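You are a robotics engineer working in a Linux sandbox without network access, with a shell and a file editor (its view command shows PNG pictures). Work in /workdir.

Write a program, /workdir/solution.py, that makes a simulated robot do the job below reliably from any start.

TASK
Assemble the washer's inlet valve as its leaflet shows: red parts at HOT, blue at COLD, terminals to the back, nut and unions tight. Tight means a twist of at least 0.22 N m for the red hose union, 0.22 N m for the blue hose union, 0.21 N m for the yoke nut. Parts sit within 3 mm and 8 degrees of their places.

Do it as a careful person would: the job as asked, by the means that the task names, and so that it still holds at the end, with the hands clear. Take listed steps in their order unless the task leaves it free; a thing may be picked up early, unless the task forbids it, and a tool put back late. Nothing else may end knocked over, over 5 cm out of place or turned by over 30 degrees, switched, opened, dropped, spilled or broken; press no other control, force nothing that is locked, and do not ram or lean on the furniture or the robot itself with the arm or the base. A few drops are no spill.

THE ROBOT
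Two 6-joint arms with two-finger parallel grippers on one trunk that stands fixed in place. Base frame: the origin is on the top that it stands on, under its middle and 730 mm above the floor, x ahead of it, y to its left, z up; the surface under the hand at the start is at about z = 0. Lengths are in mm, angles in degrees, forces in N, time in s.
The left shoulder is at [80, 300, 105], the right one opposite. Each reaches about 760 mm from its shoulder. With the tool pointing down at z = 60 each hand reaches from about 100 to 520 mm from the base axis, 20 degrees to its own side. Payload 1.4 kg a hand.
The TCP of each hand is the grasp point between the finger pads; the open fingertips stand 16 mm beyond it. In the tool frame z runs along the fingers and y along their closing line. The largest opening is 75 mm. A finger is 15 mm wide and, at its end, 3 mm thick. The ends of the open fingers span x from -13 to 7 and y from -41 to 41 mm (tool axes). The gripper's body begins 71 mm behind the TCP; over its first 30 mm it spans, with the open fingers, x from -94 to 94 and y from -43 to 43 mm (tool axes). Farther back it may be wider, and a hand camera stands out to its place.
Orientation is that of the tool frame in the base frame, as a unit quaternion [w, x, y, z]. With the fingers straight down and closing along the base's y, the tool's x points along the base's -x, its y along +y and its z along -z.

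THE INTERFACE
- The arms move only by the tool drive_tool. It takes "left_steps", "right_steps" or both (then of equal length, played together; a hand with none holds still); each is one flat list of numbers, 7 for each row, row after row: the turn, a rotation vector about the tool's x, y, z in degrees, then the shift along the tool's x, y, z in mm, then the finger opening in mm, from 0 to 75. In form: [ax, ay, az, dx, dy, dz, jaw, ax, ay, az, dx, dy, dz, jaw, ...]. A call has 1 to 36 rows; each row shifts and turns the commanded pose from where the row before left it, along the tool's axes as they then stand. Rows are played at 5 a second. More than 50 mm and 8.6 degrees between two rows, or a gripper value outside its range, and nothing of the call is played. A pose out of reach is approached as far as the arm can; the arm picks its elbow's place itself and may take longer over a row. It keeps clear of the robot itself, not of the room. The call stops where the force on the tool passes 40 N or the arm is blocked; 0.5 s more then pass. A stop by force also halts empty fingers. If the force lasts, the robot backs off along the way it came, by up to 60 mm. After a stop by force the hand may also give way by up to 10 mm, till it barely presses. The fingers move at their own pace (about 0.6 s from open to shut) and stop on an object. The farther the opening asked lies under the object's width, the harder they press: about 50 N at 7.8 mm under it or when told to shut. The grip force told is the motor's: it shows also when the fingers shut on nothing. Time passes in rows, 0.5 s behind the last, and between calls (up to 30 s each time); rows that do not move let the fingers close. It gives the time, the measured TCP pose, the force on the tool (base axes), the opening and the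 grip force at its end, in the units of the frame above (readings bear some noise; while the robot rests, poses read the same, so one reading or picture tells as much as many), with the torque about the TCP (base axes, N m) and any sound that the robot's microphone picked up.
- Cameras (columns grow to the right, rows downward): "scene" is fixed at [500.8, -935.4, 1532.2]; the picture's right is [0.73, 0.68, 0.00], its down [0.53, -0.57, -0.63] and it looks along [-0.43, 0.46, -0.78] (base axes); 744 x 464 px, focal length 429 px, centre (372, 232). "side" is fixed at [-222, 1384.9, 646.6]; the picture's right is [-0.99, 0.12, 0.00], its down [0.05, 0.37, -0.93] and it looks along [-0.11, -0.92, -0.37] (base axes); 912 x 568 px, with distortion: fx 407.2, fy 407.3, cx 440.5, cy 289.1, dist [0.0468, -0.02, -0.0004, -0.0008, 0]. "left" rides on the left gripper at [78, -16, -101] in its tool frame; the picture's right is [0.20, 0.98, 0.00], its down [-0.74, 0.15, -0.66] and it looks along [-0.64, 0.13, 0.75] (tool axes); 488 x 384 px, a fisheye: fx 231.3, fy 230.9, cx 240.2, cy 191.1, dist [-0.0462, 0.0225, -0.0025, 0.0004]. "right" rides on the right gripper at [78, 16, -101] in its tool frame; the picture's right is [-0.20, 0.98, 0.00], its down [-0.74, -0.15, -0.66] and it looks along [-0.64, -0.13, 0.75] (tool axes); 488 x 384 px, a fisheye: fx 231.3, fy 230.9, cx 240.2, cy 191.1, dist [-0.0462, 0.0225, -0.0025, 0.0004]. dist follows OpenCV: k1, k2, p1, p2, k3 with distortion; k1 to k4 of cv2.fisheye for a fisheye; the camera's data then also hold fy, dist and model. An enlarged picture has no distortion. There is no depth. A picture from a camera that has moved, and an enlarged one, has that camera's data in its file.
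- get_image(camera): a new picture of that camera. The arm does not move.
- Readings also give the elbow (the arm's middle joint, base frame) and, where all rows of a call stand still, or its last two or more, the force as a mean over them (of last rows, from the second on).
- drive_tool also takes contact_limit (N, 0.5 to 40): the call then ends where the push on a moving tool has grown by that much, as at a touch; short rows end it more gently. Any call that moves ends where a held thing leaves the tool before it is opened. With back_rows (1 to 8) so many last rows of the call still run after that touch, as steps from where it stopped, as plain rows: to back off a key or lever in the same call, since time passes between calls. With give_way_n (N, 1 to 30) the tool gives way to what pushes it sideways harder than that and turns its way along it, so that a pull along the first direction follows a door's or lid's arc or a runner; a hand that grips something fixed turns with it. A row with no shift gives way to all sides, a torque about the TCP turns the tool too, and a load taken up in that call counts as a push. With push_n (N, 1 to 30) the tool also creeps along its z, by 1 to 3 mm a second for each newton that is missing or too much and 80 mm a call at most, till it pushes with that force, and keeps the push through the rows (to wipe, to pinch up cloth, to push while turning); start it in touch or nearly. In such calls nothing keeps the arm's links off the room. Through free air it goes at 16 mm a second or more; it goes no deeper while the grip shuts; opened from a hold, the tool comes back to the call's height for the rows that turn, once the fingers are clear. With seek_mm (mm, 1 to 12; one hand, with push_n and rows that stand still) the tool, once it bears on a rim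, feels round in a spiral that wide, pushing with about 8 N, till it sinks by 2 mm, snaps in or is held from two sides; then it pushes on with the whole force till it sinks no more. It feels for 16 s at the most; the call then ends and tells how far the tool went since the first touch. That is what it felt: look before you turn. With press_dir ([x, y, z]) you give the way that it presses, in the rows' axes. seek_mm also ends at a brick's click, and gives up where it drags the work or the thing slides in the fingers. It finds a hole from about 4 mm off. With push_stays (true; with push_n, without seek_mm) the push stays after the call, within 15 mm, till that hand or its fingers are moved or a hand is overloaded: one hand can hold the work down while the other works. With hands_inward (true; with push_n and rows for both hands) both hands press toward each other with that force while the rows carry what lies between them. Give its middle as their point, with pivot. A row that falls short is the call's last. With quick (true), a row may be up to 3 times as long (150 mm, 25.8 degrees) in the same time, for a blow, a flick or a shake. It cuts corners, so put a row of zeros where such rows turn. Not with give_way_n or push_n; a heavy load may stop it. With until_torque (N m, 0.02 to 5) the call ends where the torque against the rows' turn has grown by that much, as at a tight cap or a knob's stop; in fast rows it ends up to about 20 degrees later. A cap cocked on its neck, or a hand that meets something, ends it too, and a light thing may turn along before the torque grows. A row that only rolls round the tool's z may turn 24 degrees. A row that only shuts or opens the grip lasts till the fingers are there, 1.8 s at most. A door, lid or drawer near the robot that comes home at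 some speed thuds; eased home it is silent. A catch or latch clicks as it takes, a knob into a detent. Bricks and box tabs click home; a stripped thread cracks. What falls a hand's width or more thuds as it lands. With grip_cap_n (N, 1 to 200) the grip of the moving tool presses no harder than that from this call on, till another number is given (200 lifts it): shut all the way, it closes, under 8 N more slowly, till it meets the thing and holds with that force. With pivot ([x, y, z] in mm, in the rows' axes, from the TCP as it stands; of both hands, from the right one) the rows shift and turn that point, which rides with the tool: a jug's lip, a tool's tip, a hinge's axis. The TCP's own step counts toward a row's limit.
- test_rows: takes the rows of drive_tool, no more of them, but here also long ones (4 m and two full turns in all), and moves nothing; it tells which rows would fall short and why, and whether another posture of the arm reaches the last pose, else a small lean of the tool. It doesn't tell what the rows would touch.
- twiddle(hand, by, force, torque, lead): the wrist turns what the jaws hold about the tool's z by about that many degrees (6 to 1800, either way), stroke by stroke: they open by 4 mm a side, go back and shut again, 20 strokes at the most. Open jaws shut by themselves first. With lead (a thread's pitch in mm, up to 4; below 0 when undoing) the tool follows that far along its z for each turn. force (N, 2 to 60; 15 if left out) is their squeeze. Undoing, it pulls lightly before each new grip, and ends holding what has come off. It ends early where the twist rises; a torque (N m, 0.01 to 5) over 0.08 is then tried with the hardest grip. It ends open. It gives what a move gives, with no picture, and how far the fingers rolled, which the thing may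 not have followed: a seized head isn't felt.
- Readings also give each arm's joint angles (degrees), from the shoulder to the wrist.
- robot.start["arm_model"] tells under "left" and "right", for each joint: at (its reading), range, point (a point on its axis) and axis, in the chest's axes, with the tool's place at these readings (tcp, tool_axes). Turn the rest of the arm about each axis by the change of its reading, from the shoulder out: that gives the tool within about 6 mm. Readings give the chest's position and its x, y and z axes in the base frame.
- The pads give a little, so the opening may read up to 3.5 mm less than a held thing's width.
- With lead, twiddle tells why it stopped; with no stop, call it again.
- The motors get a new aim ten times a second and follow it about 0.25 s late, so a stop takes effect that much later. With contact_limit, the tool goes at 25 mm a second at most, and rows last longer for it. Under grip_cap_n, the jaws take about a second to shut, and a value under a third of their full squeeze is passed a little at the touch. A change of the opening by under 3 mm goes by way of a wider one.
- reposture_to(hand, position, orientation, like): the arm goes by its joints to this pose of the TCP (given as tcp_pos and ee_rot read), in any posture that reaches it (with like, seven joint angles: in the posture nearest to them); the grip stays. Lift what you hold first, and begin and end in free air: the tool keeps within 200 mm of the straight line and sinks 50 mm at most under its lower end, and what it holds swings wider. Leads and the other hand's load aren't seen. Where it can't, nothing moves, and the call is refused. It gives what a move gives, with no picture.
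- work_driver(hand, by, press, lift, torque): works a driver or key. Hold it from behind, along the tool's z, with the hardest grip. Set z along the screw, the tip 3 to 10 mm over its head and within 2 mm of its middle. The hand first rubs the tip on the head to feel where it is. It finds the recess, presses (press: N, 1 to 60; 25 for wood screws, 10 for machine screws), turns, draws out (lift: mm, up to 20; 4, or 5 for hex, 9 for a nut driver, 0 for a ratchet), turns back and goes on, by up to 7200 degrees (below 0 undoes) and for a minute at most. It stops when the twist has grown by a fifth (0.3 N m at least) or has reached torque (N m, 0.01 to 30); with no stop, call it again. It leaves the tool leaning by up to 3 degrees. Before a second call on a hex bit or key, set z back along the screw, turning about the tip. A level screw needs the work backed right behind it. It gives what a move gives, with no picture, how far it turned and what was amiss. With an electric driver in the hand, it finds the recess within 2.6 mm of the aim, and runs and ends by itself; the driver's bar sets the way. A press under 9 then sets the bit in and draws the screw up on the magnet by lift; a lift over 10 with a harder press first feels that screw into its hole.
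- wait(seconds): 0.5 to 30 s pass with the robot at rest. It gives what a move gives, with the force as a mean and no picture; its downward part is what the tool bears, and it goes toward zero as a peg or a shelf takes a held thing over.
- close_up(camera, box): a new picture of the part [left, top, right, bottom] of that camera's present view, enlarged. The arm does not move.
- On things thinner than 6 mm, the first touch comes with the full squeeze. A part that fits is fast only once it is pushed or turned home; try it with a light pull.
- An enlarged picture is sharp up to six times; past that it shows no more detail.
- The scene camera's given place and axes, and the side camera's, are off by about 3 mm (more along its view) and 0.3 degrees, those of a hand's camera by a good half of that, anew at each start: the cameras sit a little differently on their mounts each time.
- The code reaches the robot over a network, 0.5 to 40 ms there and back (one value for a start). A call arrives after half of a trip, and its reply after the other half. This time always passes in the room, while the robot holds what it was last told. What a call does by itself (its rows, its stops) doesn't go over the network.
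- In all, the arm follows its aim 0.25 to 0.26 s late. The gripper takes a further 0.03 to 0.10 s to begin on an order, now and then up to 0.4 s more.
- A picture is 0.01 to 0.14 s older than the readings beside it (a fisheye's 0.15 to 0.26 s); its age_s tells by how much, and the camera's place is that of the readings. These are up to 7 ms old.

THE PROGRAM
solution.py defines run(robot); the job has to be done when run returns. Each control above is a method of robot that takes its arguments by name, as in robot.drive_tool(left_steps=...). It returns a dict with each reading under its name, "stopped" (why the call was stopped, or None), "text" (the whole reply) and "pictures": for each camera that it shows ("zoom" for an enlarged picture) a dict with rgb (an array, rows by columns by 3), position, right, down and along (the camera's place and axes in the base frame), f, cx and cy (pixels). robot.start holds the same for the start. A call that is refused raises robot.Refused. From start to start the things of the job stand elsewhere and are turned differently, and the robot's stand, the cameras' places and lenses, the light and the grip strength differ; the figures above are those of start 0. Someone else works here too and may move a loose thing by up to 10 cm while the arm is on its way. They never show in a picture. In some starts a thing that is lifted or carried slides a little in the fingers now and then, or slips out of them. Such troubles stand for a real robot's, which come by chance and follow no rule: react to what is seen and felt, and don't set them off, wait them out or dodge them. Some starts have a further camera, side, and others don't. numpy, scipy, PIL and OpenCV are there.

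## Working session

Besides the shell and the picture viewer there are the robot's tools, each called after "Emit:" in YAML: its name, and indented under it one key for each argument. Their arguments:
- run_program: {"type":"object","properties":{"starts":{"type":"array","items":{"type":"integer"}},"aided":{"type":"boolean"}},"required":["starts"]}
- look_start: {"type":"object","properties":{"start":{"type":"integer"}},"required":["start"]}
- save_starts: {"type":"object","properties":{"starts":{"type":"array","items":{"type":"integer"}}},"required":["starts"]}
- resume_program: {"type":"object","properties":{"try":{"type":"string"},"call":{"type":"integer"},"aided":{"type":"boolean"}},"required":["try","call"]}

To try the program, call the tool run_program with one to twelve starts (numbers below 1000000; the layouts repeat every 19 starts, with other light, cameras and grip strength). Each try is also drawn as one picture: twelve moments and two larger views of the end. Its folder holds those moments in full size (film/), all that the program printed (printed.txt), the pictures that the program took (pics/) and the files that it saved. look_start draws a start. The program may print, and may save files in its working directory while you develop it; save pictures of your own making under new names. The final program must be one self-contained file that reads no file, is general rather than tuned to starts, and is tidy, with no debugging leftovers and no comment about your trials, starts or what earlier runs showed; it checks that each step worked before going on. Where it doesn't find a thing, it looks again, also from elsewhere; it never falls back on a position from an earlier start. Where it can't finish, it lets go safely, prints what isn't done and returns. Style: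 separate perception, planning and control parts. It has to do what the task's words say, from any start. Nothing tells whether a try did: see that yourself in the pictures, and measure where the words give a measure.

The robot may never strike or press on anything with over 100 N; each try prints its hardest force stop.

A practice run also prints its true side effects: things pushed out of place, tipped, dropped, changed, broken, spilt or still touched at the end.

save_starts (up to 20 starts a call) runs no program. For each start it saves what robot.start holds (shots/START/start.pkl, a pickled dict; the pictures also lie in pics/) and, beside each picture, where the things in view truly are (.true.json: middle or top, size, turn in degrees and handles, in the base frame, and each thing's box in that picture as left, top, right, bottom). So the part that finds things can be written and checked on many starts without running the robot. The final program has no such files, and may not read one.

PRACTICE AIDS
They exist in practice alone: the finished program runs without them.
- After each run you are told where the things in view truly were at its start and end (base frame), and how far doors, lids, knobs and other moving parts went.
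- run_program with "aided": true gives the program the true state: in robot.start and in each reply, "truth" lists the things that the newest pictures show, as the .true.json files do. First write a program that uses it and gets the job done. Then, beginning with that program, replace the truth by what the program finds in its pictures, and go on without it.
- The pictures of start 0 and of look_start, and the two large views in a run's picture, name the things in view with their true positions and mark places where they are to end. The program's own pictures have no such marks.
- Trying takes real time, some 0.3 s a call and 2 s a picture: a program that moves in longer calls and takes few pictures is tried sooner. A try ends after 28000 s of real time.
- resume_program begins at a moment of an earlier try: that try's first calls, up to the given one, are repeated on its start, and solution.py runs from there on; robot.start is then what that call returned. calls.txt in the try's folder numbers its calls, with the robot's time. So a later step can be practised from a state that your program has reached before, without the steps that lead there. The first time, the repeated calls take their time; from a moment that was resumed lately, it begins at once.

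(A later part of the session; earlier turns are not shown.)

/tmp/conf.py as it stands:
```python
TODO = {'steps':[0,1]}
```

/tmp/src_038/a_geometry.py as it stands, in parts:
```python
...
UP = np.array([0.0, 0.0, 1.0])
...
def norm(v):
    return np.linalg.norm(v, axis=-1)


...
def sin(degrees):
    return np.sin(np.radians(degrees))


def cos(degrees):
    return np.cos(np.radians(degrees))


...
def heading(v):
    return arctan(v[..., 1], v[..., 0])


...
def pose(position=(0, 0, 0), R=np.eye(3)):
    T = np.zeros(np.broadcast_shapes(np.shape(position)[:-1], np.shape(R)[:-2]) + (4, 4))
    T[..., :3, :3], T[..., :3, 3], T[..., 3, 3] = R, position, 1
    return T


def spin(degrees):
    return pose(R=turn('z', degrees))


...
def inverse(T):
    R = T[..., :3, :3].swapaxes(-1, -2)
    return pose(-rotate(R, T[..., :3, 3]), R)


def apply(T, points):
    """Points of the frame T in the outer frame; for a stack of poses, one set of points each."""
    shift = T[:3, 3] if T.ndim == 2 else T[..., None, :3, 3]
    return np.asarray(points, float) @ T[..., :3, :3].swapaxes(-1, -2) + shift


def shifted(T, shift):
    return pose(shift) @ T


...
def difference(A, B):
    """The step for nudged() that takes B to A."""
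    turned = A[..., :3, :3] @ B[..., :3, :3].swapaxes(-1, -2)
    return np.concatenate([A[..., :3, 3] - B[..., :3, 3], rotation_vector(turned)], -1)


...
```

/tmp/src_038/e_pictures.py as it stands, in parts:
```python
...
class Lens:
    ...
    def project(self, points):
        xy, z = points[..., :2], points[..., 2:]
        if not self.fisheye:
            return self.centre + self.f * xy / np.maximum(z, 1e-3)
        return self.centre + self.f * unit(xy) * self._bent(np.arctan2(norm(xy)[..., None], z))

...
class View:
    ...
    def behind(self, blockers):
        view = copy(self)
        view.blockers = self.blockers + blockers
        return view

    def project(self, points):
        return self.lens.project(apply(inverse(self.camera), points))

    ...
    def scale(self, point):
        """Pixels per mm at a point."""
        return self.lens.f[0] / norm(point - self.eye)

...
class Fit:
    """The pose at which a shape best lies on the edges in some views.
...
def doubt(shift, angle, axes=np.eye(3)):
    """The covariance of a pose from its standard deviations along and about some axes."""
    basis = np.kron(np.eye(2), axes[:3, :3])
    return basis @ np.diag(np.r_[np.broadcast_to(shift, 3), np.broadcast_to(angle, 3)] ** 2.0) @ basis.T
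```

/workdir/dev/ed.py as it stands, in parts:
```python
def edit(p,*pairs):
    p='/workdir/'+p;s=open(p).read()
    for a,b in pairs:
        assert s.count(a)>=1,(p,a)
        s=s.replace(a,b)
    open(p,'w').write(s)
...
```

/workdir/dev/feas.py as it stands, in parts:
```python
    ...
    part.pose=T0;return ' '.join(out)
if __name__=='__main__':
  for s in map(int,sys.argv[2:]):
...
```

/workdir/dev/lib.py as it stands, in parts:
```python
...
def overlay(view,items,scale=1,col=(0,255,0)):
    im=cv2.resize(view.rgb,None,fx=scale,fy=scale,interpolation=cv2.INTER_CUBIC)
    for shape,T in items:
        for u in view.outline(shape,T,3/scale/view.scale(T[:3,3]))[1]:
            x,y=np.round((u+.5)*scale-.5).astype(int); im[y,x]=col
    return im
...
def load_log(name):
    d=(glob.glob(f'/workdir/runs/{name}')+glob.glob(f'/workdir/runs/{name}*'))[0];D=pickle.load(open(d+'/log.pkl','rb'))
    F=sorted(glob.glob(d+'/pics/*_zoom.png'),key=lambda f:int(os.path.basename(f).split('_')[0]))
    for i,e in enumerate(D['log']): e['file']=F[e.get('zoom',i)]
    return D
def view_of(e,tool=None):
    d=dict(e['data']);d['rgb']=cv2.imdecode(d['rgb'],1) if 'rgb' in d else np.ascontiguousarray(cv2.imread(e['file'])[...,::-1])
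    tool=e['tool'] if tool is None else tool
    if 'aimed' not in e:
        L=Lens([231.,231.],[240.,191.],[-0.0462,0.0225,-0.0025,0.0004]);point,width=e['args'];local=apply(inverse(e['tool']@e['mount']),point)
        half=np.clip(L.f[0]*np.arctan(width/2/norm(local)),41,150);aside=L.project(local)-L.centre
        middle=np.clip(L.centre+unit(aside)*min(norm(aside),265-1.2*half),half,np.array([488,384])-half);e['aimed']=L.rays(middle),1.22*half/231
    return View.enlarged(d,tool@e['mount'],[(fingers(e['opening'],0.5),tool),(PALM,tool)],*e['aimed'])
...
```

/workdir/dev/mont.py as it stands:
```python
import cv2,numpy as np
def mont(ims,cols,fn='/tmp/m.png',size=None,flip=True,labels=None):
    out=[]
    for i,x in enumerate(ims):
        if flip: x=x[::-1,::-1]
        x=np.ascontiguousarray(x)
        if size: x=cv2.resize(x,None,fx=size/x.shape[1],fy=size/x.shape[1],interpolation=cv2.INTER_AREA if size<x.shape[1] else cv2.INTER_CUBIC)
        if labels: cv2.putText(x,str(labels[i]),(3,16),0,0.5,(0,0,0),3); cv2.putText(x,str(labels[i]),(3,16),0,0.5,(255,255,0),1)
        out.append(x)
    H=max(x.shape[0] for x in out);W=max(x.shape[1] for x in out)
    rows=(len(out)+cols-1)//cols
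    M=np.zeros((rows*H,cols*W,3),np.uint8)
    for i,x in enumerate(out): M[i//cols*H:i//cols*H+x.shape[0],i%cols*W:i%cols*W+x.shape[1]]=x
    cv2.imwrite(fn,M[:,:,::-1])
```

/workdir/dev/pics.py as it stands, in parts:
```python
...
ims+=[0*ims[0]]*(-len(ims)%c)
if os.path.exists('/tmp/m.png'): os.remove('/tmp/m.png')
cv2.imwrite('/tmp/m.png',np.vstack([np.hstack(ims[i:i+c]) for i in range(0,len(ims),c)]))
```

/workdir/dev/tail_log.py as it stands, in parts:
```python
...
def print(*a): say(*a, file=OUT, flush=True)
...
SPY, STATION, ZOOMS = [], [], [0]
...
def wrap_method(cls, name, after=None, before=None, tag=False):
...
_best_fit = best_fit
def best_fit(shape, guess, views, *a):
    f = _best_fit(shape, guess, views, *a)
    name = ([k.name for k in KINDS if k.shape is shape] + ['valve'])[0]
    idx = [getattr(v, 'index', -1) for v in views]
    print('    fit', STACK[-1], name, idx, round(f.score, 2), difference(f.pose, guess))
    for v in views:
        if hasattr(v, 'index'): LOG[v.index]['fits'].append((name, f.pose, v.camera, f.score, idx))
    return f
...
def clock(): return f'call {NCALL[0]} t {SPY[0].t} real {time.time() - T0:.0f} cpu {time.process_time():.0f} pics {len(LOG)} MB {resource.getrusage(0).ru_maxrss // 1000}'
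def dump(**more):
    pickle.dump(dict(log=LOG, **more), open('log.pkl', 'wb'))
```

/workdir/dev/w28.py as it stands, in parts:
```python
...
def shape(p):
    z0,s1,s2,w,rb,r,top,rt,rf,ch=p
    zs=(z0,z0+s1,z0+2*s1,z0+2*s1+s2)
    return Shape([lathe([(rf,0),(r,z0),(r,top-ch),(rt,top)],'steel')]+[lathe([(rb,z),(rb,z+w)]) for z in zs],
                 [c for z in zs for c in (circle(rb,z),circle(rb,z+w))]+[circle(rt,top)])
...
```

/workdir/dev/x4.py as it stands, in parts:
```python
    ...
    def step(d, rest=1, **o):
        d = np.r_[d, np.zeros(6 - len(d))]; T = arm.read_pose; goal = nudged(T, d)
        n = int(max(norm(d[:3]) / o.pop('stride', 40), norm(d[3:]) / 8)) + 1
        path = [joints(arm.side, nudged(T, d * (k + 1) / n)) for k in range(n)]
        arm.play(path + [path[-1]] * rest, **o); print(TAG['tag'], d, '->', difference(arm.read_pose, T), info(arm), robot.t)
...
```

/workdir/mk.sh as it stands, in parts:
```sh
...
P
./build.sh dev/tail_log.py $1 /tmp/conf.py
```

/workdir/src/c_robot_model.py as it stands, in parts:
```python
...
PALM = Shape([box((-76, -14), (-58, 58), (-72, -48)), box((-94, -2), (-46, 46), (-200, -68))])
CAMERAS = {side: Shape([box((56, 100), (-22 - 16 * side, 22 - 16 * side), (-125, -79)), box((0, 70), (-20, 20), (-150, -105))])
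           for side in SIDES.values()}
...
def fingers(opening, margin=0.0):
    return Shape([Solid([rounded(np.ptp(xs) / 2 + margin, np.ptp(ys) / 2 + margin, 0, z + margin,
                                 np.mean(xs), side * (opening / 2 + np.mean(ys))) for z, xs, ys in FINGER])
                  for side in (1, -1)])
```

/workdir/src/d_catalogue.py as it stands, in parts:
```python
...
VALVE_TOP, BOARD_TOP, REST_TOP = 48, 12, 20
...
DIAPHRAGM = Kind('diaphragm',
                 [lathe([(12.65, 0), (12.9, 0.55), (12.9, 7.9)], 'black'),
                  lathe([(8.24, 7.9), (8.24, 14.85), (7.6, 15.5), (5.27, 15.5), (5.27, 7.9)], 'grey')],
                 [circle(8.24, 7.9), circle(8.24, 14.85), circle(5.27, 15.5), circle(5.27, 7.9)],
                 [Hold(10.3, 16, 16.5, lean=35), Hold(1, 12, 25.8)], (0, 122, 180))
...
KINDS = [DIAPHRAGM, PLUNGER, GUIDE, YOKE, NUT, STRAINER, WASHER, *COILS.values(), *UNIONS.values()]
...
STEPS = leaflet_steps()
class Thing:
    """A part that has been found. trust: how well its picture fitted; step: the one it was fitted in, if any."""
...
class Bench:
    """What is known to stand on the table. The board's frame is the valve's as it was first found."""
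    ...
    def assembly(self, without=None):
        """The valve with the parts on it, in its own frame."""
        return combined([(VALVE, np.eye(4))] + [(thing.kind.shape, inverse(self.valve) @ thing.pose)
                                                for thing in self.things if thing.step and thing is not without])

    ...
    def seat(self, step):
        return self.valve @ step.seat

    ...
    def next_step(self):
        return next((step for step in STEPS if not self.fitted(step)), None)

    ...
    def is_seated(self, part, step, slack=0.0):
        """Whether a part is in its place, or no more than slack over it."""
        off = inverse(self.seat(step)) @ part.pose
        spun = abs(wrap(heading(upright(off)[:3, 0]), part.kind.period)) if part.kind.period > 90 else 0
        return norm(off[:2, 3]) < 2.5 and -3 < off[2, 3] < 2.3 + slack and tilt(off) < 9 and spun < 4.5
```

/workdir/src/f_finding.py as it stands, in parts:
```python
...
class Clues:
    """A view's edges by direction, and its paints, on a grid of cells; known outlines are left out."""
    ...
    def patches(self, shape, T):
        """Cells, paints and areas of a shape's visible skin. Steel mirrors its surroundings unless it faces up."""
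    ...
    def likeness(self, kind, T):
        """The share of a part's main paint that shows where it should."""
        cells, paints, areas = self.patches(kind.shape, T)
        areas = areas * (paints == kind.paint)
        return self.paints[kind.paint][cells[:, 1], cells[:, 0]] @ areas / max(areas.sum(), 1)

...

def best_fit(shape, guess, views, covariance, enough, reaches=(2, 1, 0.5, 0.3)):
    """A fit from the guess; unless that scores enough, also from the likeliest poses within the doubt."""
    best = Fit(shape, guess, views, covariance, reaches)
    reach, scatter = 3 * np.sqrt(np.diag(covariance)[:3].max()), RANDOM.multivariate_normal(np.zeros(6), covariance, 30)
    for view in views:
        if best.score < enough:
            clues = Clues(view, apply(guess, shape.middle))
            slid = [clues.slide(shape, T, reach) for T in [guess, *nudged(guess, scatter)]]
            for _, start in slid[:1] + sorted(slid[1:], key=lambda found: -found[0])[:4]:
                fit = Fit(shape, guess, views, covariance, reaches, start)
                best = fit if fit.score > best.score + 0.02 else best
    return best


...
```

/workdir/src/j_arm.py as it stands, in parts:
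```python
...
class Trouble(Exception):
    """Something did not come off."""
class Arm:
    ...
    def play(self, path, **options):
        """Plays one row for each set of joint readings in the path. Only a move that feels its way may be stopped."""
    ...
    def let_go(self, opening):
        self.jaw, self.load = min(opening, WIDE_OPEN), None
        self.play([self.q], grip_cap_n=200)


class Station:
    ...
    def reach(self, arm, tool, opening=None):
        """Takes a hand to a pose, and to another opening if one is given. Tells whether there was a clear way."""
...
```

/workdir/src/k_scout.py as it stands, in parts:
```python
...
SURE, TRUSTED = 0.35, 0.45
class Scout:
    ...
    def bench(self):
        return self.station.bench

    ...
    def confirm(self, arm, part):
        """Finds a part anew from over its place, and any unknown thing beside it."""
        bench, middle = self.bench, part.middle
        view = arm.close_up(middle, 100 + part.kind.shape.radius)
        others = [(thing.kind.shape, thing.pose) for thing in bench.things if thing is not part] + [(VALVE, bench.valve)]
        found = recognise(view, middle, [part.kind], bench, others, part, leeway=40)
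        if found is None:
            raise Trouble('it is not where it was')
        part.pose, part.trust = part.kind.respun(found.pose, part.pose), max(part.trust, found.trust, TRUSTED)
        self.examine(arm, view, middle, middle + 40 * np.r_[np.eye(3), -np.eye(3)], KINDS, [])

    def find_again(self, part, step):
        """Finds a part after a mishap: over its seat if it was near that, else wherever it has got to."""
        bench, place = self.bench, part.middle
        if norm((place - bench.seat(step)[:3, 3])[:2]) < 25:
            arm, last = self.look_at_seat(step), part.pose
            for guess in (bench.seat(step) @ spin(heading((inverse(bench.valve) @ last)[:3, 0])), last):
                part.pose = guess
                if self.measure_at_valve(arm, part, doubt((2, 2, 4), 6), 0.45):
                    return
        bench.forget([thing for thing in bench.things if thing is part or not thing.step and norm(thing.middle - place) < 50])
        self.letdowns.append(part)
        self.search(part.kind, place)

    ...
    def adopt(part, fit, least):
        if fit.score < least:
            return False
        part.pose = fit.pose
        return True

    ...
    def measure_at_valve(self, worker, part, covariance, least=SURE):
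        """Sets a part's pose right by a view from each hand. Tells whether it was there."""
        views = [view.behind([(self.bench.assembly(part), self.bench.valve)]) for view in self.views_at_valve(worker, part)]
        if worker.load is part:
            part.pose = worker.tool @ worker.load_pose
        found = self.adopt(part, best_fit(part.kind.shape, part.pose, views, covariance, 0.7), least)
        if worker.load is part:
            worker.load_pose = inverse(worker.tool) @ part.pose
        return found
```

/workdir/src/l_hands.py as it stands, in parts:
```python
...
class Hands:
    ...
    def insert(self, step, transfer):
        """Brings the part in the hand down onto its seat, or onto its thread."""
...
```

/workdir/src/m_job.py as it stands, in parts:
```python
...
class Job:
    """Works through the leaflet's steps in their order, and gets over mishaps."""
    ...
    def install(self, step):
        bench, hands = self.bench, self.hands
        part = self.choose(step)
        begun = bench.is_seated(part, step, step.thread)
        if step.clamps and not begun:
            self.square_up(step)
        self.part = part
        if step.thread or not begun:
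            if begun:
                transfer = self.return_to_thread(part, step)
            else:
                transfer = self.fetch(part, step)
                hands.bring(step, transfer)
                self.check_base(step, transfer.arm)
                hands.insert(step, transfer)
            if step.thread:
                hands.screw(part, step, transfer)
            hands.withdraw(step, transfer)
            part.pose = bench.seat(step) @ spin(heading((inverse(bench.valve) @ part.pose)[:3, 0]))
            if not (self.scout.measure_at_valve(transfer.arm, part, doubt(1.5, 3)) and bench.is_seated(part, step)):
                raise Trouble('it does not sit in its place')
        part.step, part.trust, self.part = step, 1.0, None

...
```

```bash
cd /workdir; cat dev/lib.py; for r in 036 037 038 039 041 042 043; do echo $r $(ls -d runs/${r}_* | wc -l) $(ls runs/${r}_*/log.pkl 2>/dev/null | wc -l) $(grep -h "^end" runs/${r}_*/out.txt | awk '{print $5}' | tr '\n' ' '); done; grep -h "fit find_again" runs/03[4-9]*/out.txt runs/04*/out.txt | grep -v valve | head -60
```

```text
import sys,pickle,os,time,glob,json
for f in sorted(glob.glob('/workdir/src/*.py')): exec(compile(open(f).read(),f,'exec'))
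from mont import *
np.set_printoptions(precision=2,suppress=True,linewidth=170)
def load_start(s): return pickle.load(open(f'/workdir/shots/{s%19}/start.pkl','rb'))
class FakeRobot:
    def __init__(s,n): s.start=load_start(n)
def overlay(view,items,scale=1,col=(0,255,0)):
    im=cv2.resize(view.rgb,None,fx=scale,fy=scale,interpolation=cv2.INTER_CUBIC)
    for shape,T in items:
        for u in view.outline(shape,T,3/scale/view.scale(T[:3,3]))[1]:
            x,y=np.round((u+.5)*scale-.5).astype(int); im[y,x]=col
    return im
def truth(s):
    out={}
    for f in glob.glob(f'/workdir/shots/{s%19}/pics/*.true.json'):
        for t in json.load(open(f))['things']: out[(t['name'],tuple(t['centre']))]=t
    return list(out.values())
def load_log(name):
    d=(glob.glob(f'/workdir/runs/{name}')+glob.glob(f'/workdir/runs/{name}*'))[0];D=pickle.load(open(d+'/log.pkl','rb'))
    F=sorted(glob.glob(d+'/pics/*_zoom.png'),key=lambda f:int(os.path.basename(f).split('_')[0]))
    for i,e in enumerate(D['log']): e['file']=F[e.get('zoom',i)]
    return D
def view_of(e,tool=None):
    d=dict(e['data']);d['rgb']=cv2.imdecode(d['rgb'],1) if 'rgb' in d else np.ascontiguousarray(cv2.imread(e['file'])[...,::-1])
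    tool=e['tool'] if tool is None else tool
    if 'aimed' not in e:
        L=Lens([231.,231.],[240.,191.],[-0.0462,0.0225,-0.0025,0.0004]);point,width=e['args'];local=apply(inverse(e['tool']@e['mount']),point)
        half=np.clip(L.f[0]*np.arctan(width/2/norm(local)),41,150);aside=L.project(local)-L.centre
        middle=np.clip(L.centre+unit(aside)*min(norm(aside),265-1.2*half),half,np.array([488,384])-half);e['aimed']=L.rays(middle),1.22*half/231
    return View.enlarged(d,tool@e['mount'],[(fingers(e['opening'],0.5),tool),(PALM,tool)],*e['aimed'])
def recalibrate(D):
    class F: pass
    cal=Calibration();S=D['sightings'];cal.sightings=list(S[:-1]);cal.valve=D['valve']
    side,q,seen,w=S[-1];f=F();f.pose=cal.tool(side,q)@seen;f.information=w.T@w*4
    cal.learn(side,q,f);return cal
def ortho(views,V,z,xs,ys,res=1.0):
    X,Y=np.meshgrid(np.arange(*xs,res),np.arange(*ys,res),indexing='ij')
    P=apply(V,np.stack([X.ravel(),Y.ravel(),0*X.ravel()],1));P[:,2]=z
    best=np.zeros(len(P));out=np.zeros((len(P),3),np.uint8)
    for v in views:
        ok=v.shows(P);d=v.eye-P;q=ok*v.lens.f[0]/norm(d)*unit(d)[:,2]**4
        uv=np.float32(v.project(P)).reshape(*X.shape,2);im=cv2.remap(v.rgb,uv[...,0],uv[...,1],cv2.INTER_LINEAR).reshape(-1,3)
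        m=q>best;out[m]=im[m];best[m]=q[m]
    im=out.reshape(*X.shape,3)[::-1,::-1].copy()
    for x in range(int(np.ceil(xs[0]/50))*50,xs[1],50):
        r=int((xs[1]-x)/res)-1;im[r,::6]=(0,255,0);cv2.putText(im,str(x),(2,r),0,.45,(255,255,0),1)
    for y in range(int(np.ceil(ys[0]/50))*50,ys[1],50):
        c=int((ys[1]-y)/res)-1;im[::6,c]=(0,255,0);cv2.putText(im,str(y),(c,12),0,.45,(255,255,0),1)
    return im
036 6 6 1319.0 1373.4 1582.0 1666.5 385.2 1365.1
037 10 10 59.3 58.8 60.3 58.9 58.8 58.4 59.2 62.0 59.6 61.9
038 12 12 1535.6 1531.6 1504.6 118.4 1444.5 1492.3 1305.3 1479.7 1990.5 1398.9 1389.7 1448.7
039 12 12 1498.7 1595.6 1637.2 1653.7 1579.0 1665.3 1516.5 1375.6 1664.6 1763.3 1476.7 1516.0
041 1 0
042 2 0
043 6 6 469.0 517.1 532.9 465.9 621.9 495.3
    fit find_again red hose union [282, 281] 0.61 [ 0.1   0.13  6.35 -0.13  0.47 -5.56]
    fit find_again red hose union [279, 278] 0.64 [ 0.1  -0.13  6.62 -0.17  0.19  2.76]
    fit find_again red hose union [297, 296] 0.71 [-0.1  -0.07  6.64  0.15  0.23 -5.32]
    fit find_again red hose union [353, 352] 0.68 [ 6.39 -7.78  6.69 -0.2   0.28 -0.34]
    fit find_again red hose union [272, 271] 0.65 [-0.01 -0.06  6.69 -0.14  0.39 -0.87]
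    fit find_again red coil [153, 152] 0.79 [ 2.14 -0.2   0.79  0.14 -0.18  0.22]
    fit find_again strainer [331, 330] 0.56 [ 0.28  2.05  0.38  3.09  0.44 -1.69]
```

```bash
cd /workdir/dev; export OMP_NUM_THREADS=1 OPENBLAS_NUM_THREADS=1
cat > y1.py <<'E'
# seat present / absent statistics
from lib import *
KN={k.name:k for k in KINDS}
def setup(L,i):
    e=L[i]
    for n,T,cam,sc,idx in e['fits']:
        if n!='valve' and len(idx)==2 and idx[0]==i: break
    else: return None
    b=Bench.__new__(Bench);b.valve,b.board=e['valve'],e['board'];b.things=[]
    for name,P,st in e['things']:
        t=Thing(KN[name],P,1);t.step=None if st is None else STEPS[st];b.things.append(t)
    views=[];body=[]
    for j in idx:
        f=L[j];cam=[c for n_,_,c,_,ix in f['fits'] if ix==idx][0];v=view_of(f);tool=cam@inverse(v.camera)@f['tool'];v.camera=cam;views.append(v)
        body+=[(fingers(f['opening'],margin=0.5),tool),(PALM,tool),(CAMERAS[f['side']],tool)]
    for v in views: v.blockers=body
    return b,views,KN[n],T,sc,idx
def likes(kind,T,views):
    out=[]
    for v in views:
        c=Clues(v,apply(T,kind.shape.middle));cells,paints,areas=c.patches(kind.shape,T)
        out.append((round(float(c.likeness(kind,T)),2),int((areas*(paints==kind.paint)).sum())))
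    return out
if __name__=='__main__':
  R=[]
  for name in sys.argv[2:]:
    L=load_log(name)['log'];done=set()
    for i,e in enumerate(L):
        if e['tag'] not in('install','insert','check_base'): continue
        s=setup(L,i)
        if not s: continue
        b,views,kind,T,sc,idx=s;step=b.next_step()
        if step is None: continue
        cases=[]
        if e['tag']=='install' and kind is step.kind:
            t=Thing(kind,T,1)
            if not b.is_seated(t,step): continue
            cases.append(('present',step,[]))
            nxt=[x for x in STEPS if x.onto is step]+([STEPS[9]] if step is STEPS[8] else [])
            if nxt: cases.append(('absent',nxt[0],[t]))
        elif e['tag']=='insert' and step.onto is None and step not in done and step is not STEPS[9]:
            done.add(step);cases.append(('absent',step,None))
        for what,st,extra in cases:
            vs=views
            if extra is None: vs=[v.behind([(kind.shape,T)]) for v in views]
            for t in extra or []: t.step=step;b.things.append(t)
            vs=[v.behind([(b.assembly(),b.valve)]) for v in vs]
            g=b.seat(st)
            if what=='present': g=g@spin(heading((inverse(b.valve)@T)[:3,0]))
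            f=best_fit(st.kind.shape,g,vs,doubt((2,2,4),6),0.7)
            d=difference(f.pose,g);t=Thing(st.kind,f.pose,1)
            R.append((st.kind.name,what,name,idx,round(f.score,2),d.round(1),b.is_seated(t,st,st.thread),likes(st.kind,f.pose,vs),f.pose))
            for t in extra or []: b.things.remove(t)
    pickle.dump(R,open(sys.argv[1],'wb'))
E
A=$(ls ../runs | grep -E '^03[89]'); time (python3 y1.py /tmp/y1a.pkl $(echo $A | cut -d' ' -f1-12) & python3 y1.py /tmp/y1b.pkl $(echo $A | cut -d' ' -f13-24); wait)
cat > y2.py <<'E'
import pickle,numpy as np
R=pickle.load(open('/tmp/y1a.pkl','rb'))+pickle.load(open('/tmp/y1b.pkl','rb'))
for k in sorted({r[0].replace('red ','').replace('blue ','') for r in R}):
    P=[r for r in R if r[0].endswith(k) and r[1]=='present'];A=[r for r in R if r[0].endswith(k) and r[1]=='absent']
    lk=lambda r:sum(a*b for a,b in r[7])/max(1,sum(b for a,b in r[7]))
    print(k,'present',len(P),'score',np.percentile([r[4] for r in P],[0,10,50]).round(2),'like',np.percentile([lk(r) for r in P],[0,10,50]).round(2),'max',np.percentile([max(a for a,b in r[7]) for r in P],[0,10,50]).round(2))
    F=[r for r in A if r[4]>=0.45]
    if A: print('    absent',len(A),'score',np.percentile([r[4] for r in A],[50,90,100]).round(2),'false',len(F),'seated',sum(r[6] for r in F))
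    for r in F[:14]: print('       ',r[2],r[3],r[4],r[5],r[6],r[7])
E
python3 y2.py
```

```text
coil present 45 score [0.56 0.68 0.73] like [0.83 0.86 0.88] max [0.84 0.86 0.89]
    absent 46 score [0.22 0.28 0.33] false 0 seated 0
coil yoke present 23 score [0.64 0.66 0.7 ] like [0.81 0.86 0.96] max [0.94 0.95 0.97]
    absent 23 score [0.33 0.37 0.44] false 0 seated 0
diaphragm present 46 score [0.63 0.69 0.75] like [0.94 0.97 0.99] max [0.96 0.98 1.  ]
    absent 46 score [0.48 0.66 0.77] false 29 seated 1
        038_start38 [100, 99] 0.53 [ 2.4 -0.5  5.9 -1.1  1.   0.1] False [(0.73, 77), (0.91, 181)]
        038_start41 [94, 93] 0.56 [-1.3 -0.5  5.3 -3.7 10.9  1. ] False [(0.85, 150), (1.0, 156)]
        038_start41 [106, 105] 0.6 [-0.1  1.2  6.8  4.3  0.3 -1.3] False [(1.0, 135), (0.98, 234)]
        038_start42 [89, 88] 0.58 [-0.1  1.1  6.3  6.4 -0.3 -2.2] False [(1.0, 39), (0.95, 239)]
        038_start48 [76, 75] 0.58 [-0.   1.6  4.   8.   0.1 -0.8] False [(0.77, 108), (0.74, 177)]
        038_start49 [117, 116] 0.67 [-0.  -1.2  7.  -4.1 -0.3 -1.4] False [(0.48, 69), (0.99, 201)]
        038_start49 [126, 125] 0.69 [-0.2  1.5  5.2 12.3  0.6 -0.9] False [(0.81, 91), (0.9, 188)]
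        038_start50 [75, 74] 0.48 [-1.  -2.4  9.6 -4.3  2.6  0.4] False [(0.44, 181), (0.94, 225)]
        038_start50 [84, 83] 0.62 [-0.4  1.1  6.5  5.6 -0.3 -3.4] False [(0.71, 150), (0.91, 230)]
        038_start52 [83, 82] 0.45 [ 0.3  0.6  4.5 -3.6 -1.7  0.1] False [(0.46, 97), (0.84, 213)]
        038_start52 [92, 91] 0.58 [-1.   1.4  6.   4.5  5.4  1.4] False [(1.0, 67), (0.99, 185)]
        038_start55 [91, 90] 0.6 [-0.1 -1.2  6.3 -5.6  1.5 -0.3] False [(0.79, 109), (0.99, 224)]
        038_start55 [101, 100] 0.67 [-1.2 -0.2  2.8  7.8  8.5  1.3] False [(0.7, 153), (0.96, 184)]
        038_start56 [98, 97] 0.6 [-0.   1.4  4.3 15.3 -1.9  0.1] False [(1.0, 110), (0.94, 231)]
hose union present 46 score [0.55 0.61 0.7 ] like [0.91 0.92 0.96] max [0.92 0.95 0.97]
    absent 46 score [0.24 0.27 0.29] false 0 seated 0
hose washer present 46 score [0.66 0.7  0.79] like [0.81 0.84 0.9 ] max [0.85 0.87 0.92]
    absent 46 score [0.56 0.63 0.73] false 40 seated 3
        038_start38 [245, 244] 0.58 [ 0.2  0.4 -3.5 -5.1  3.5 -1.4] False [(0.0, 137), (0.0, 132)]
        038_start41 [248, 247] 0.63 [ 0.3  0.2 -3.7 -2.9  3.   0. ] False [(0.0, 150), (0.0, 115)]
        038_start41 [257, 256] 0.52 [ 0.6  0.1 -3.5 -0.   7.3 -1.6] False [(0.0, 158), (0.0, 116)]
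        038_start42 [234, 233] 0.58 [ 0.6  0.3 -3.6 -1.8  3.1 -0. ] False [(0.0, 150), (0.0, 134)]
        038_start48 [205, 204] 0.51 [ 0.5  0.2 -3.7 -0.9  3.9  1.3] False [(0.0, 147), (0.0, 103)]
        038_start48 [215, 214] 0.5 [ 0.8 -0.5 -3.4  5.1  1.6  0.5] False [(0.0, 172), (0.0, 102)]
        038_start49 [252, 251] 0.64 [ 0.5  0.1 -3.3 -0.6  7.8 -0.6] False [(0.0, 156), (0.0, 126)]
        038_start50 [203, 202] 0.57 [ 0.3  0.3 -3.7 -2.2  3.   1. ] False [(0.0, 161), (0.0, 113)]
        038_start50 [214, 213] 0.5 [-0.2  0.8 -2.4  5.6  1.6 -0.4] True [(0.0, 163), (0.0, 150)]
        038_start52 [215, 214] 0.68 [ 0.4  0.2 -4.1  0.5  3.8 -0.1] False [(0.0, 146), (0.0, 90)]
        038_start52 [224, 223] 0.5 [ 0.7 -0.  -3.5  1.8  7.2 -2.7] False [(0.0, 138), (0.0, 134)]
        038_start53 [395, 394] 0.66 [-1.4  0.4  2.7 -8.7  5.8 -0.1] False [(0.0, 196), (0.0, 0)]
        038_start53 [406, 405] 0.46 [ 1.3 -0.1 -1.6 -0.5 -4.5  3. ] True [(0.0, 159), (0.0, 135)]
        038_start54 [208, 207] 0.61 [ 0.5  0.1 -3.5 -0.7  5.7 -1.5] False [(0.0, 157), (0.0, 129)]
plunger present 46 score [0.6  0.66 0.73] like [0.37 0.87 1.  ] max [0.75 1.   1.  ]
    absent 46 score [0.28 0.34 0.38] false 0 seated 0
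plunger guide present 46 score [0.64 0.71 0.72] like [0.9  0.93 0.94] max [0.92 0.94 0.96]
    absent 46 score [0.17 0.2  0.22] false 0 seated 0
strainer present 46 score [0.42 0.52 0.6 ] like [0.62 0.94 0.99] max [0.89 1.   1.  ]
    absent 46 score [0.3  0.4  0.44] false 0 seated 0
yoke nut present 23 score [0.56 0.6  0.69] like [0.91 0.92 0.94] max [0.92 0.94 0.96]
    absent 23 score [0.2  0.25 0.29] false 0 seated 0
real	5m32.365s
user	10m23.774s
sys	0m11.484s
```

```bash
cd /workdir/dev; export OMP_NUM_THREADS=1 OPENBLAS_NUM_THREADS=1
cat > y3.py <<'E'
from y1 import *
R=pickle.load(open('/tmp/y1a.pkl','rb'))+pickle.load(open('/tmp/y1b.pkl','rb'))
F=[r for r in R if r[0]=='diaphragm' and r[1]=='absent' and r[4]>=0.45][::3][:8]+[r for r in R if r[0]=='diaphragm' and r[1]=='present'][::9][:4]
ims=[]
for r in F:
    L=load_log(r[2])['log'];b,views,kind,T,sc,idx=setup(L,r[3][0])
    for v in views:
        if r[1]=='absent': v=v.behind([(kind.shape,T)])
        v=v.behind([(b.assembly(),b.valve)])
        im=overlay(v,[(DIAPHRAGM.shape,r[8])],2);u=(v.project(r[8][:3,3]+[0,0,10])*2).astype(int);h=int(35*2*v.scale(r[8][:3,3]))
        im=np.pad(im,((h,h),(h,h),(0,0)))[u[1]:u[1]+2*h,u[0]:u[0]+2*h];im=cv2.resize(im,(250,250));cv2.putText(im,f'{r[1]} {r[4]}',(2,14),0,.5,(255,255,0),1);ims.append(im)
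cv2.imwrite('/tmp/m.png',np.vstack([np.hstack(ims[i:i+6]) for i in range(0,len(ims),6)])[...,::-1])
E
python3 y3.py
```

```text
(no output)
```

View /tmp/m.png

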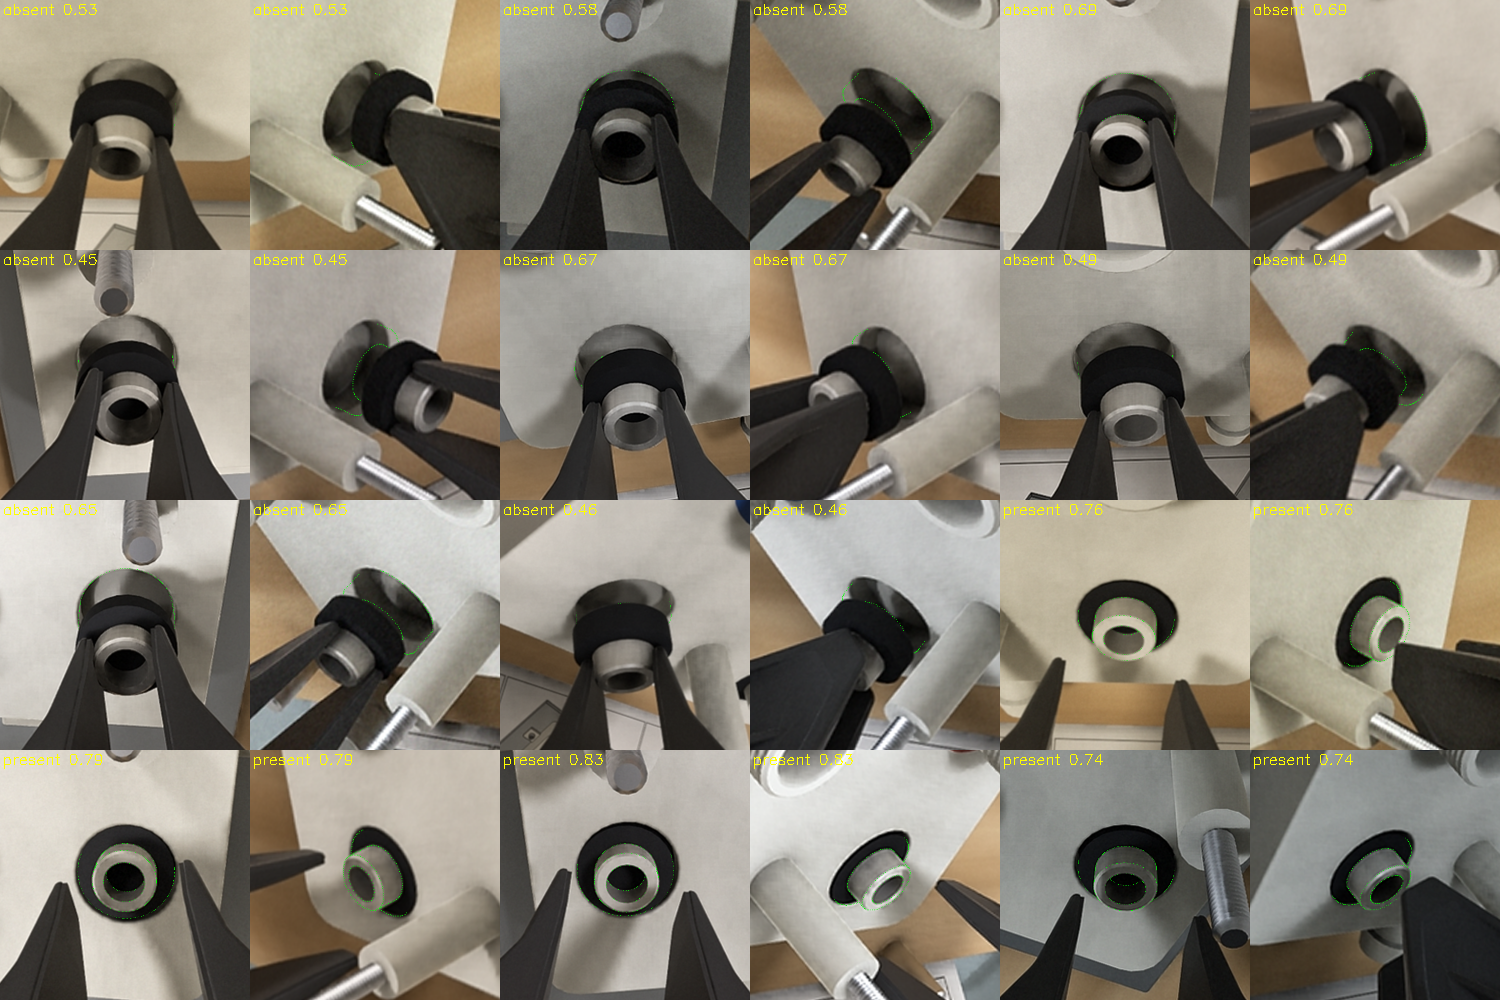

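```bash
cd /workdir/dev; export OMP_NUM_THREADS=1 OPENBLAS_NUM_THREADS=1
cat > y4.py <<'E'
from y1 import *
R=[]
for name in sys.argv[2:]:
    L=load_log(name)['log']
    for i,e in enumerate(L):
        s=setup(L,i)
        if not s: continue
        b,views,kind,T,sc,idx=s
        me=min([t for t in b.things if t.kind is kind],key=lambda t:norm(t.pose[:3,3]-T[:3,3]))
        held=[(t.kind.shape,t.pose) for t in b.things if t is not me and not t.step and t.pose[2,3]>60]
        vs=[v.behind([(b.assembly(me),b.valve)]+held) for v in views]
        R.append((kind.name,e['tag'],name,idx,round(sc,2),likes(kind,T,vs)))
pickle.dump(R,open(sys.argv[1],'wb'))
E
A=$(ls ../runs | grep -E '^03[89]'); time (python3 y4.py /tmp/y4a.pkl $(echo $A | cut -d' ' -f1-12) & python3 y4.py /tmp/y4b.pkl $(echo $A | cut -d' ' -f13-24); wait)
python3 - <<'E'
import pickle,numpy as np
R=pickle.load(open('/tmp/y4a.pkl','rb'))+pickle.load(open('/tmp/y4b.pkl','rb'))
lk=lambda r:sum(a*b for a,b in r[5])/max(1,sum(b for a,b in r[5]))
mx=lambda r:max(a for a,b in r[5])
for k in sorted({r[0].replace('red ','').replace('blue ','') for r in R}):
    P=sorted([r for r in R if r[0].endswith(k)],key=mx)
    print(k,len(P),'least area',min(sum(b for a,b in r[5]) for r in P))
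    for r in P[:4]: print('     ',r[1:])
E
sed -n '/^class Relief/,/^def /p' ../src/b_shapes.py ../src/c_robot_model.py | head -70
```

```text
coil 192 least area 1443
      ('install', '038_start56', [180, 179], np.float64(0.7), [(0.82, 1530), (0.84, 1501)])
      ('install', '038_start38', [175, 174], np.float64(0.79), [(0.85, 1547), (0.85, 1612)])
      ('install', '038_start38', [190, 189], np.float64(0.77), [(0.85, 1529), (0.86, 1492)])
      ('install', '038_start42', [181, 180], np.float64(0.71), [(0.85, 1549), (0.86, 1494)])
coil yoke 74 least area 1752
      ('insert', '039_start51', [175, 174], np.float64(0.74), [(0.59, 1360), (0.59, 964)])
      ('insert', '038_start42', [190, 189], np.float64(0.72), [(0.58, 1736), (0.69, 774)])
      ('insert', '038_start42', [188, 187], np.float64(0.64), [(0.63, 1919), (0.71, 771)])
      ('insert', '039_start24', [181, 180], np.float64(0.71), [(0.71, 1570), (0.65, 774)])
diaphragm 188 least area 181
      ('check_base', '038_start42', [112, 111], np.float64(0.76), [(0.88, 234), (0.88, 136)])
      ('check_base', '039_start39', [118, 117], np.float64(0.79), [(0.95, 219), (0.92, 149)])
      ('insert', '038_start50', [77, 76], np.float64(0.74), [(0.96, 132), (0.86, 90)])
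      ('check_base', '038_start52', [102, 101], np.float64(0.75), [(0.96, 228), (0.94, 149)])
hose union 282 least area 487
      ('screw', '039_start34', [313, 312], np.float64(0.63), [(0.79, 524), (0.76, 612)])
      ('screw', '039_start34', [311, 310], np.float64(0.63), [(0.81, 521), (0.78, 612)])
      ('screw', '038_start56', [301, 300], np.float64(0.66), [(0.77, 556), (0.83, 610)])
      ('insert', '039_start34', [307, 306], np.float64(0.6), [(0.82, 526), (0.83, 600)])
hose washer 222 least area 128
      ('insert', '039_start51', [254, 253], np.float64(0.81), [(0.45, 248), (0.5, 95)])
      ('insert', '039_start39', [274, 273], np.float64(0.6), [(0.51, 220), (0.12, 113)])
      ('insert', '039_start51', [260, 259], np.float64(0.79), [(0.47, 239), (0.51, 90)])
      ('check_base', '038_start50', [263, 262], np.float64(0.74), [(0.0, 77), (0.52, 147)])
plunger 186 least area 0
      ('check_base', '038_start38', [142, 141], np.float64(0.72), [(0.0, 0), (0.0, 9)])
      ('check_base', '038_start49', [161, 160], np.float64(0.77), [(0.0, 0), (0.0, 0)])
      ('check_base', '038_start50', [130, 129], np.float64(0.69), [(0.0, 0), (0.0, 25)])
      ('check_base', '038_start52', [137, 136], np.float64(0.61), [(0.0, 0), (0.0, 25)])
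plunger guide 211 least area 1397
      ('check_base', '039_start29', [192, 191], np.float64(0.7), [(0.8, 920), (0.8, 908)])
      ('check_base', '038_start54', [147, 146], np.float64(0.76), [(0.84, 969), (0.83, 1038)])
      ('check_base', '039_start29', [179, 178], np.float64(0.82), [(0.86, 736), (0.86, 1059)])
      ('check_base', '038_start42', [160, 159], np.float64(0.79), [(0.86, 749), (0.87, 1026)])
strainer 187 least area 87
      ('insert', '038_start48', [211, 210], np.float64(0.55), [(0.0, 162), (0.0, 0)])
      ('insert', '038_start48', [213, 212], np.float64(0.54), [(0.07, 167), (0.0, 0)])
      ('insert', '038_start56', [242, 241], np.float64(0.61), [(0.17, 123), (0.0, 0)])
      ('insert', '038_start50', [201, 200], np.float64(0.54), [(0.18, 123), (0.0, 0)])
yoke nut 251 least area 410
      ('screw', '039_start39', [237, 236], np.float64(0.66), [(0.88, 468), (0.89, 379)])
      ('screw', '038_start38', [223, 222], np.float64(0.73), [(0.9, 466), (0.9, 307)])
      ('screw', '038_start50', [180, 179], np.float64(0.78), [(0.9, 471), (0.9, 429)])
      ('screw', '038_start38', [215, 214], np.float64(0.77), [(0.91, 469), (0.91, 274)])
class Relief:
    """The height of the highest thing over each square mm of the table, widened step by step."""

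    ORIGIN, SIZE = np.array([-150, -750]), np.array([1000, 1500])
    MARGINS = (0, 1, 2, 3, 5, 8, 12, 18)

    def __init__(self, things):
        heights = np.zeros(self.SIZE, np.uint8)
        slices = [apply(T, np.vstack(pair)) for shape, T in things for solid in shape.solids
                  for pair in zip(solid.rings, solid.rings[1:])]
        for points in sorted(slices, key=lambda points: points[:, 2].max()):
            outline = cv2.convexHull(np.int32(np.round((points[:, :2] - self.ORIGIN)[:, ::-1] * 16)))
            cv2.fillConvexPoly(heights, outline, int(np.clip(np.round(points[:, 2].max()), 0, 255)), shift=4)
        self.levels = {}
        for margin in range(self.MARGINS[-1] + 1):
            if margin in self.MARGINS:
                self.levels[margin] = heights
            heights = cv2.dilate(heights, cv2.getStructuringElement((cv2.MORPH_RECT, cv2.MORPH_CROSS)[margin % 2], (3, 3)))

    def cells(self, points):
        cells = np.clip(np.round(points[..., :2] - self.ORIGIN), 0, self.SIZE - 1).astype(int)
        return cells[..., 0], cells[..., 1]

    def height(self, points):
        return self.levels[0][self.cells(points)]

    def heights_near(self, point, radius):
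        (left, right), (front, back) = self.cells(point + np.array([[-radius], [radius]]))
        return set(self.levels[0][left:right + 1, front:back + 1].ravel().tolist())

    def clearance(self, poses, cloud, headroom=np.inf):
        """The widest margin that a cloud keeps at each pose, or -1; downwards, headroom is enough."""
        if len(poses) > 100:
            return np.concatenate([self.clearance(poses[i:i + 100], cloud, headroom) for i in range(0, len(poses), 100)])
        points = apply(poses, cloud)
        (x, y), z = self.cells(points), points[..., 2]
        result, owner = np.full(len(poses), -1.0), np.indices(z.shape)[0]
        for margin in self.MARGINS[::-1]:
            tight = z < self.levels[margin][x, y] + float(min(margin, headroom))
            x, y, z, owner = x[tight], y[tight], z[tight], owner[tight]
            result[(result < 0) & (np.bincount(owner, minlength=len(poses)) == 0)] = margin
        return result


# =============================================================================
# Models: the robot
# =============================================================================

SIDES = {'left': 1, 'right': -1}
SHOULDER_OUT, SHOULDER_Z, ELBOW_ZERO = 20.0, 105.0, 13.75
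LINKS = np.array([264.0, 252.25, 74.0])
WRIST_TO_TCP = np.array([44.0, 0.0, 166.3])
JOINT_LIMITS = np.array([[-148, 148], [-88, 118], [28, 175], [-88, 88], [-88, 88], [-118, 118]])
WIDE_OPEN, NARROW = 75.0, 10.0

# Cross-sections of a finger in the tool frame: z, its span in x, its span beyond half the opening.
FINGER = [(-48.0, (-70.8, 7.2), (3.0, 22.6)), (-38.4, (-53.3, 7.2), (2.5, 18.6)),
          (-11.4, (-28.5, 7.0), (0.66, 7.5)), (15.6, (-5.2, 6.8), (-0.06, 2.83))]
FINGERTIP, FINGERTIP_HALF_WIDTH = np.array([0.8, 0.0, 15.6]), 6.0
PALM = Shape([box((-76, -14), (-58, 58), (-72, -48)), box((-94, -2), (-46, 46), (-200, -68))])
CAMERAS = {side: Shape([box((56, 100), (-22 - 16 * side, 22 - 16 * side), (-125, -79)), box((0, 70), (-20, 20), (-150, -105))])
           for side in SIDES.values()}
STAND = Shape([lathe([(56, 0), (56, 250)])]
              + [solid for y in (300, -300) for solid in (box((24, 96), (y - 100, y + 100), (0, 4)),
                                                          lathe([(42, 0), (42, 150)], x=60, y=y))])
# The shoulders overhang the stand: they block the view, but the fingers can reach in under them.
STAND_WITH_SHOULDERS = Shape([*STAND.solids, *(lathe([(56, 60), (56, 150)], x=60, y=y) for y in (300, -300))])


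def arm_base(side):
real	2m56.106s
user	4m9.155s
sys	0m38.245s
```

```bash
cd /workdir; grep -H "slipped out\|not in the hand" runs/0[2-4]*/printed.txt runs/0[2-4]*/out.txt | sed 's/runs\///' | cut -c1-140; grep -n "REST_TOP" src/*.py
```

```text
040_start197/printed.txt:plunger at COLD: it slipped out of the fingers
040_start206/printed.txt:coil at HOT: it slipped out of the fingers
044_start389/printed.txt:coil at COLD: it is not in the hand as it should be
044_start389/printed.txt:coil at COLD: it slipped out of the fingers
049_start570/printed.txt:coil at COLD: it slipped out of the fingers
049_start573/printed.txt:washer at COLD: it is not in the hand as it should be
049_start582/printed.txt:coil at HOT: it slipped out of the fingers
049_start585/printed.txt:washer at HOT: it slipped out of the fingers
024_start4/out.txt:TROUBLE it is not in the hand as it should be
025_start16/out.txt:diaphragm at HOT: it is not in the hand as it should be
025_start4/out.txt:diaphragm at HOT: it is not in the hand as it should be
026_start4/out.txt:hose union at HOT: it slipped out of the fingers
027_start3/out.txt:diaphragm at HOT: it is not in the hand as it should be
032_start1/out.txt:hose union at HOT: it slipped out of the fingers
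032_start2/out.txt:hose union at HOT: it slipped out of the fingers
034_start14/out.txt:hose union at HOT: it slipped out of the fingers
034_start18/out.txt:diaphragm at COLD: it slipped out of the fingers
034_start18/out.txt:strainer at HOT: it is not in the hand as it should be
035_start14/out.txt:hose union at HOT: it slipped out of the fingers
035_start18/out.txt:hose union at HOT: it slipped out of the fingers
035_start2/out.txt:hose union at HOT: it slipped out of the fingers
035_start5/out.txt:hose union at HOT: it slipped out of the fingers
036_start25/out.txt:diaphragm at HOT: it is not in the hand as it should be
036_start32/out.txt:plunger guide at HOT: it slipped out of the fingers
038_start41/out.txt:coil at HOT: it slipped out of the fingers
038_start42/out.txt:hose union at COLD: it slipped out of the fingers
038_start53/out.txt:coil at HOT: it slipped out of the fingers
038_start53/out.txt:yoke: it slipped out of the fingers
038_start54/out.txt:hose union at HOT: it slipped out of the fingers
038_start54/out.txt:hose union at COLD: it slipped out of the fingers
038_start56/out.txt:yoke nut: it slipped out of the fingers
039_start22/out.txt:yoke: it slipped out of the fingers
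039_start24/out.txt:coil at HOT: it slipped out of the fingers
039_start46/out.txt:yoke nut: it is not in the hand as it should be
src/d_catalogue.py:6:VALVE_TOP, BOARD_TOP, REST_TOP = 48, 12, 20
src/f_finding.py:134:    levels = ground.heights_near(point, reach + 15) & {0, BOARD_TOP, REST_TOP, VALVE_TOP}
```

```bash
cd /workdir; cat > /tmp/e.py <<'E'
import sys; sys.path.insert(0,'/workdir/dev')
from ed import edit
edit('src/d_catalogue.py',("VALVE_TOP, BOARD_TOP, REST_TOP = 48, 12, 20","VALVE_TOP, PLATE_TOP, BOARD_TOP, REST_TOP = 48, 21, 12, 20"))
edit('src/f_finding.py',
("{0, BOARD_TOP, REST_TOP, VALVE_TOP}","{0, BOARD_TOP, REST_TOP, PLATE_TOP, VALVE_TOP}"),
('''def best_fit(shape, guess, views, covariance, enough, reaches=(2, 1, 0.5, 0.3)):
    """A fit from the guess; unless that scores enough, also from the likeliest poses within the doubt."""
    best = Fit(shape, guess, views, covariance, reaches)
''','''def paint_test(kind, views, point):
    """A test whether one of some views shows a part's main paint at a pose near a point. Steel has no colour of its own."""
    clues = [Clues(view, point) for view in views]
    return lambda T: kind.paint == 'steel' or any(each.likeness(kind, T) > 0.2 for each in clues)


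def best_fit(shape, guess, views, covariance, enough, reaches=(2, 1, 0.5, 0.3), plausible=lambda T: True):
    """A plausible fit from the guess; unless that scores enough, also from the likeliest poses within the doubt."""
    def fit_from(start):
        fit = Fit(shape, guess, views, covariance, reaches, start)
        fit.score *= plausible(fit.pose)
        return fit

    best = fit_from(guess)
'''),
("                fit = Fit(shape, guess, views, covariance, reaches, start)\n                best =","                fit = fit_from(start)\n                best ="))
edit('src/k_scout.py',
("""        found = self.adopt(part, best_fit(part.kind.shape, part.pose, views, covariance, 0.7), least)
""","""        painted = paint_test(part.kind, views, part.middle)
        found = self.adopt(part, best_fit(part.kind.shape, part.pose, views, covariance, 0.7, plausible=painted), least)
"""),
("""        if found is None:
            raise Trouble('it is not where it was')""","""        if found is None:
            part.trust /= 2
            raise Trouble('it is not where it was')"""),
("""        if norm((place - bench.seat(step)[:3, 3])[:2]) < 25:
            arm, last""","""        if norm((place - bench.seat(step)[:3, 3])[:2]) < 25 and part.trust > SURE / 2:
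            arm, last"""))
edit('dev/tail_log.py',("def best_fit(shape, guess, views, *a):\n    f = _best_fit(shape, guess, views, *a)","def best_fit(shape, guess, views, *a, **k):\n    f = _best_fit(shape, guess, views, *a, **k)"))
E
python3 /tmp/e.py
cat dev/x6.py > dev/y5.py; cat >> dev/y5.py <<'E'
DROPPED = set()
def _drop(hands, r, _, step, tr):
    i = STEPS.index(step)
    if i not in TODO['drop'] or i in DROPPED: return
    DROPPED.add(i); arm = tr.arm; rng = np.random.default_rng(int(SPY[0].t * 10))
    for _ in range(8):
        r = rng.uniform(2, 24) if rng.random() < 0.65 else rng.uniform(24, 70); a = rng.uniform(0, 360)
        if hands.station.reach(arm, shifted(arm.tool, np.array([r * cos(a), r * sin(a), rng.uniform(0, 20)]))): break
    print('   PLANTED DROP', step.name, difference(arm.load.pose, hands.bench.seat(step))[:3], clock())
    arm.let_go(arm.opening + 14); arm.play([arm.q] * 5)
    SPY[0].get_image(camera=arm.name)
    print('    TRUE', [(t['name'], t['centre'], t['tilt']) for t in SPY[0].truth if t['name'] == step.kind.name])
    raise Trouble('dropped on purpose')
wrap_method(Hands, 'bring', _drop)
_do = Job.do
def _do_on(job):
    _do(job)
    step = job.bench.next_step()
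    if step: print('GAVE UP', step.name, clock())
Job.do = _do_on
E
./mk.sh dev/y5.py "{'steps':[0,1,10,11,12,13],'drop':[0,1,10,11,12,13]}"
```

```text
2462 solution.py
```

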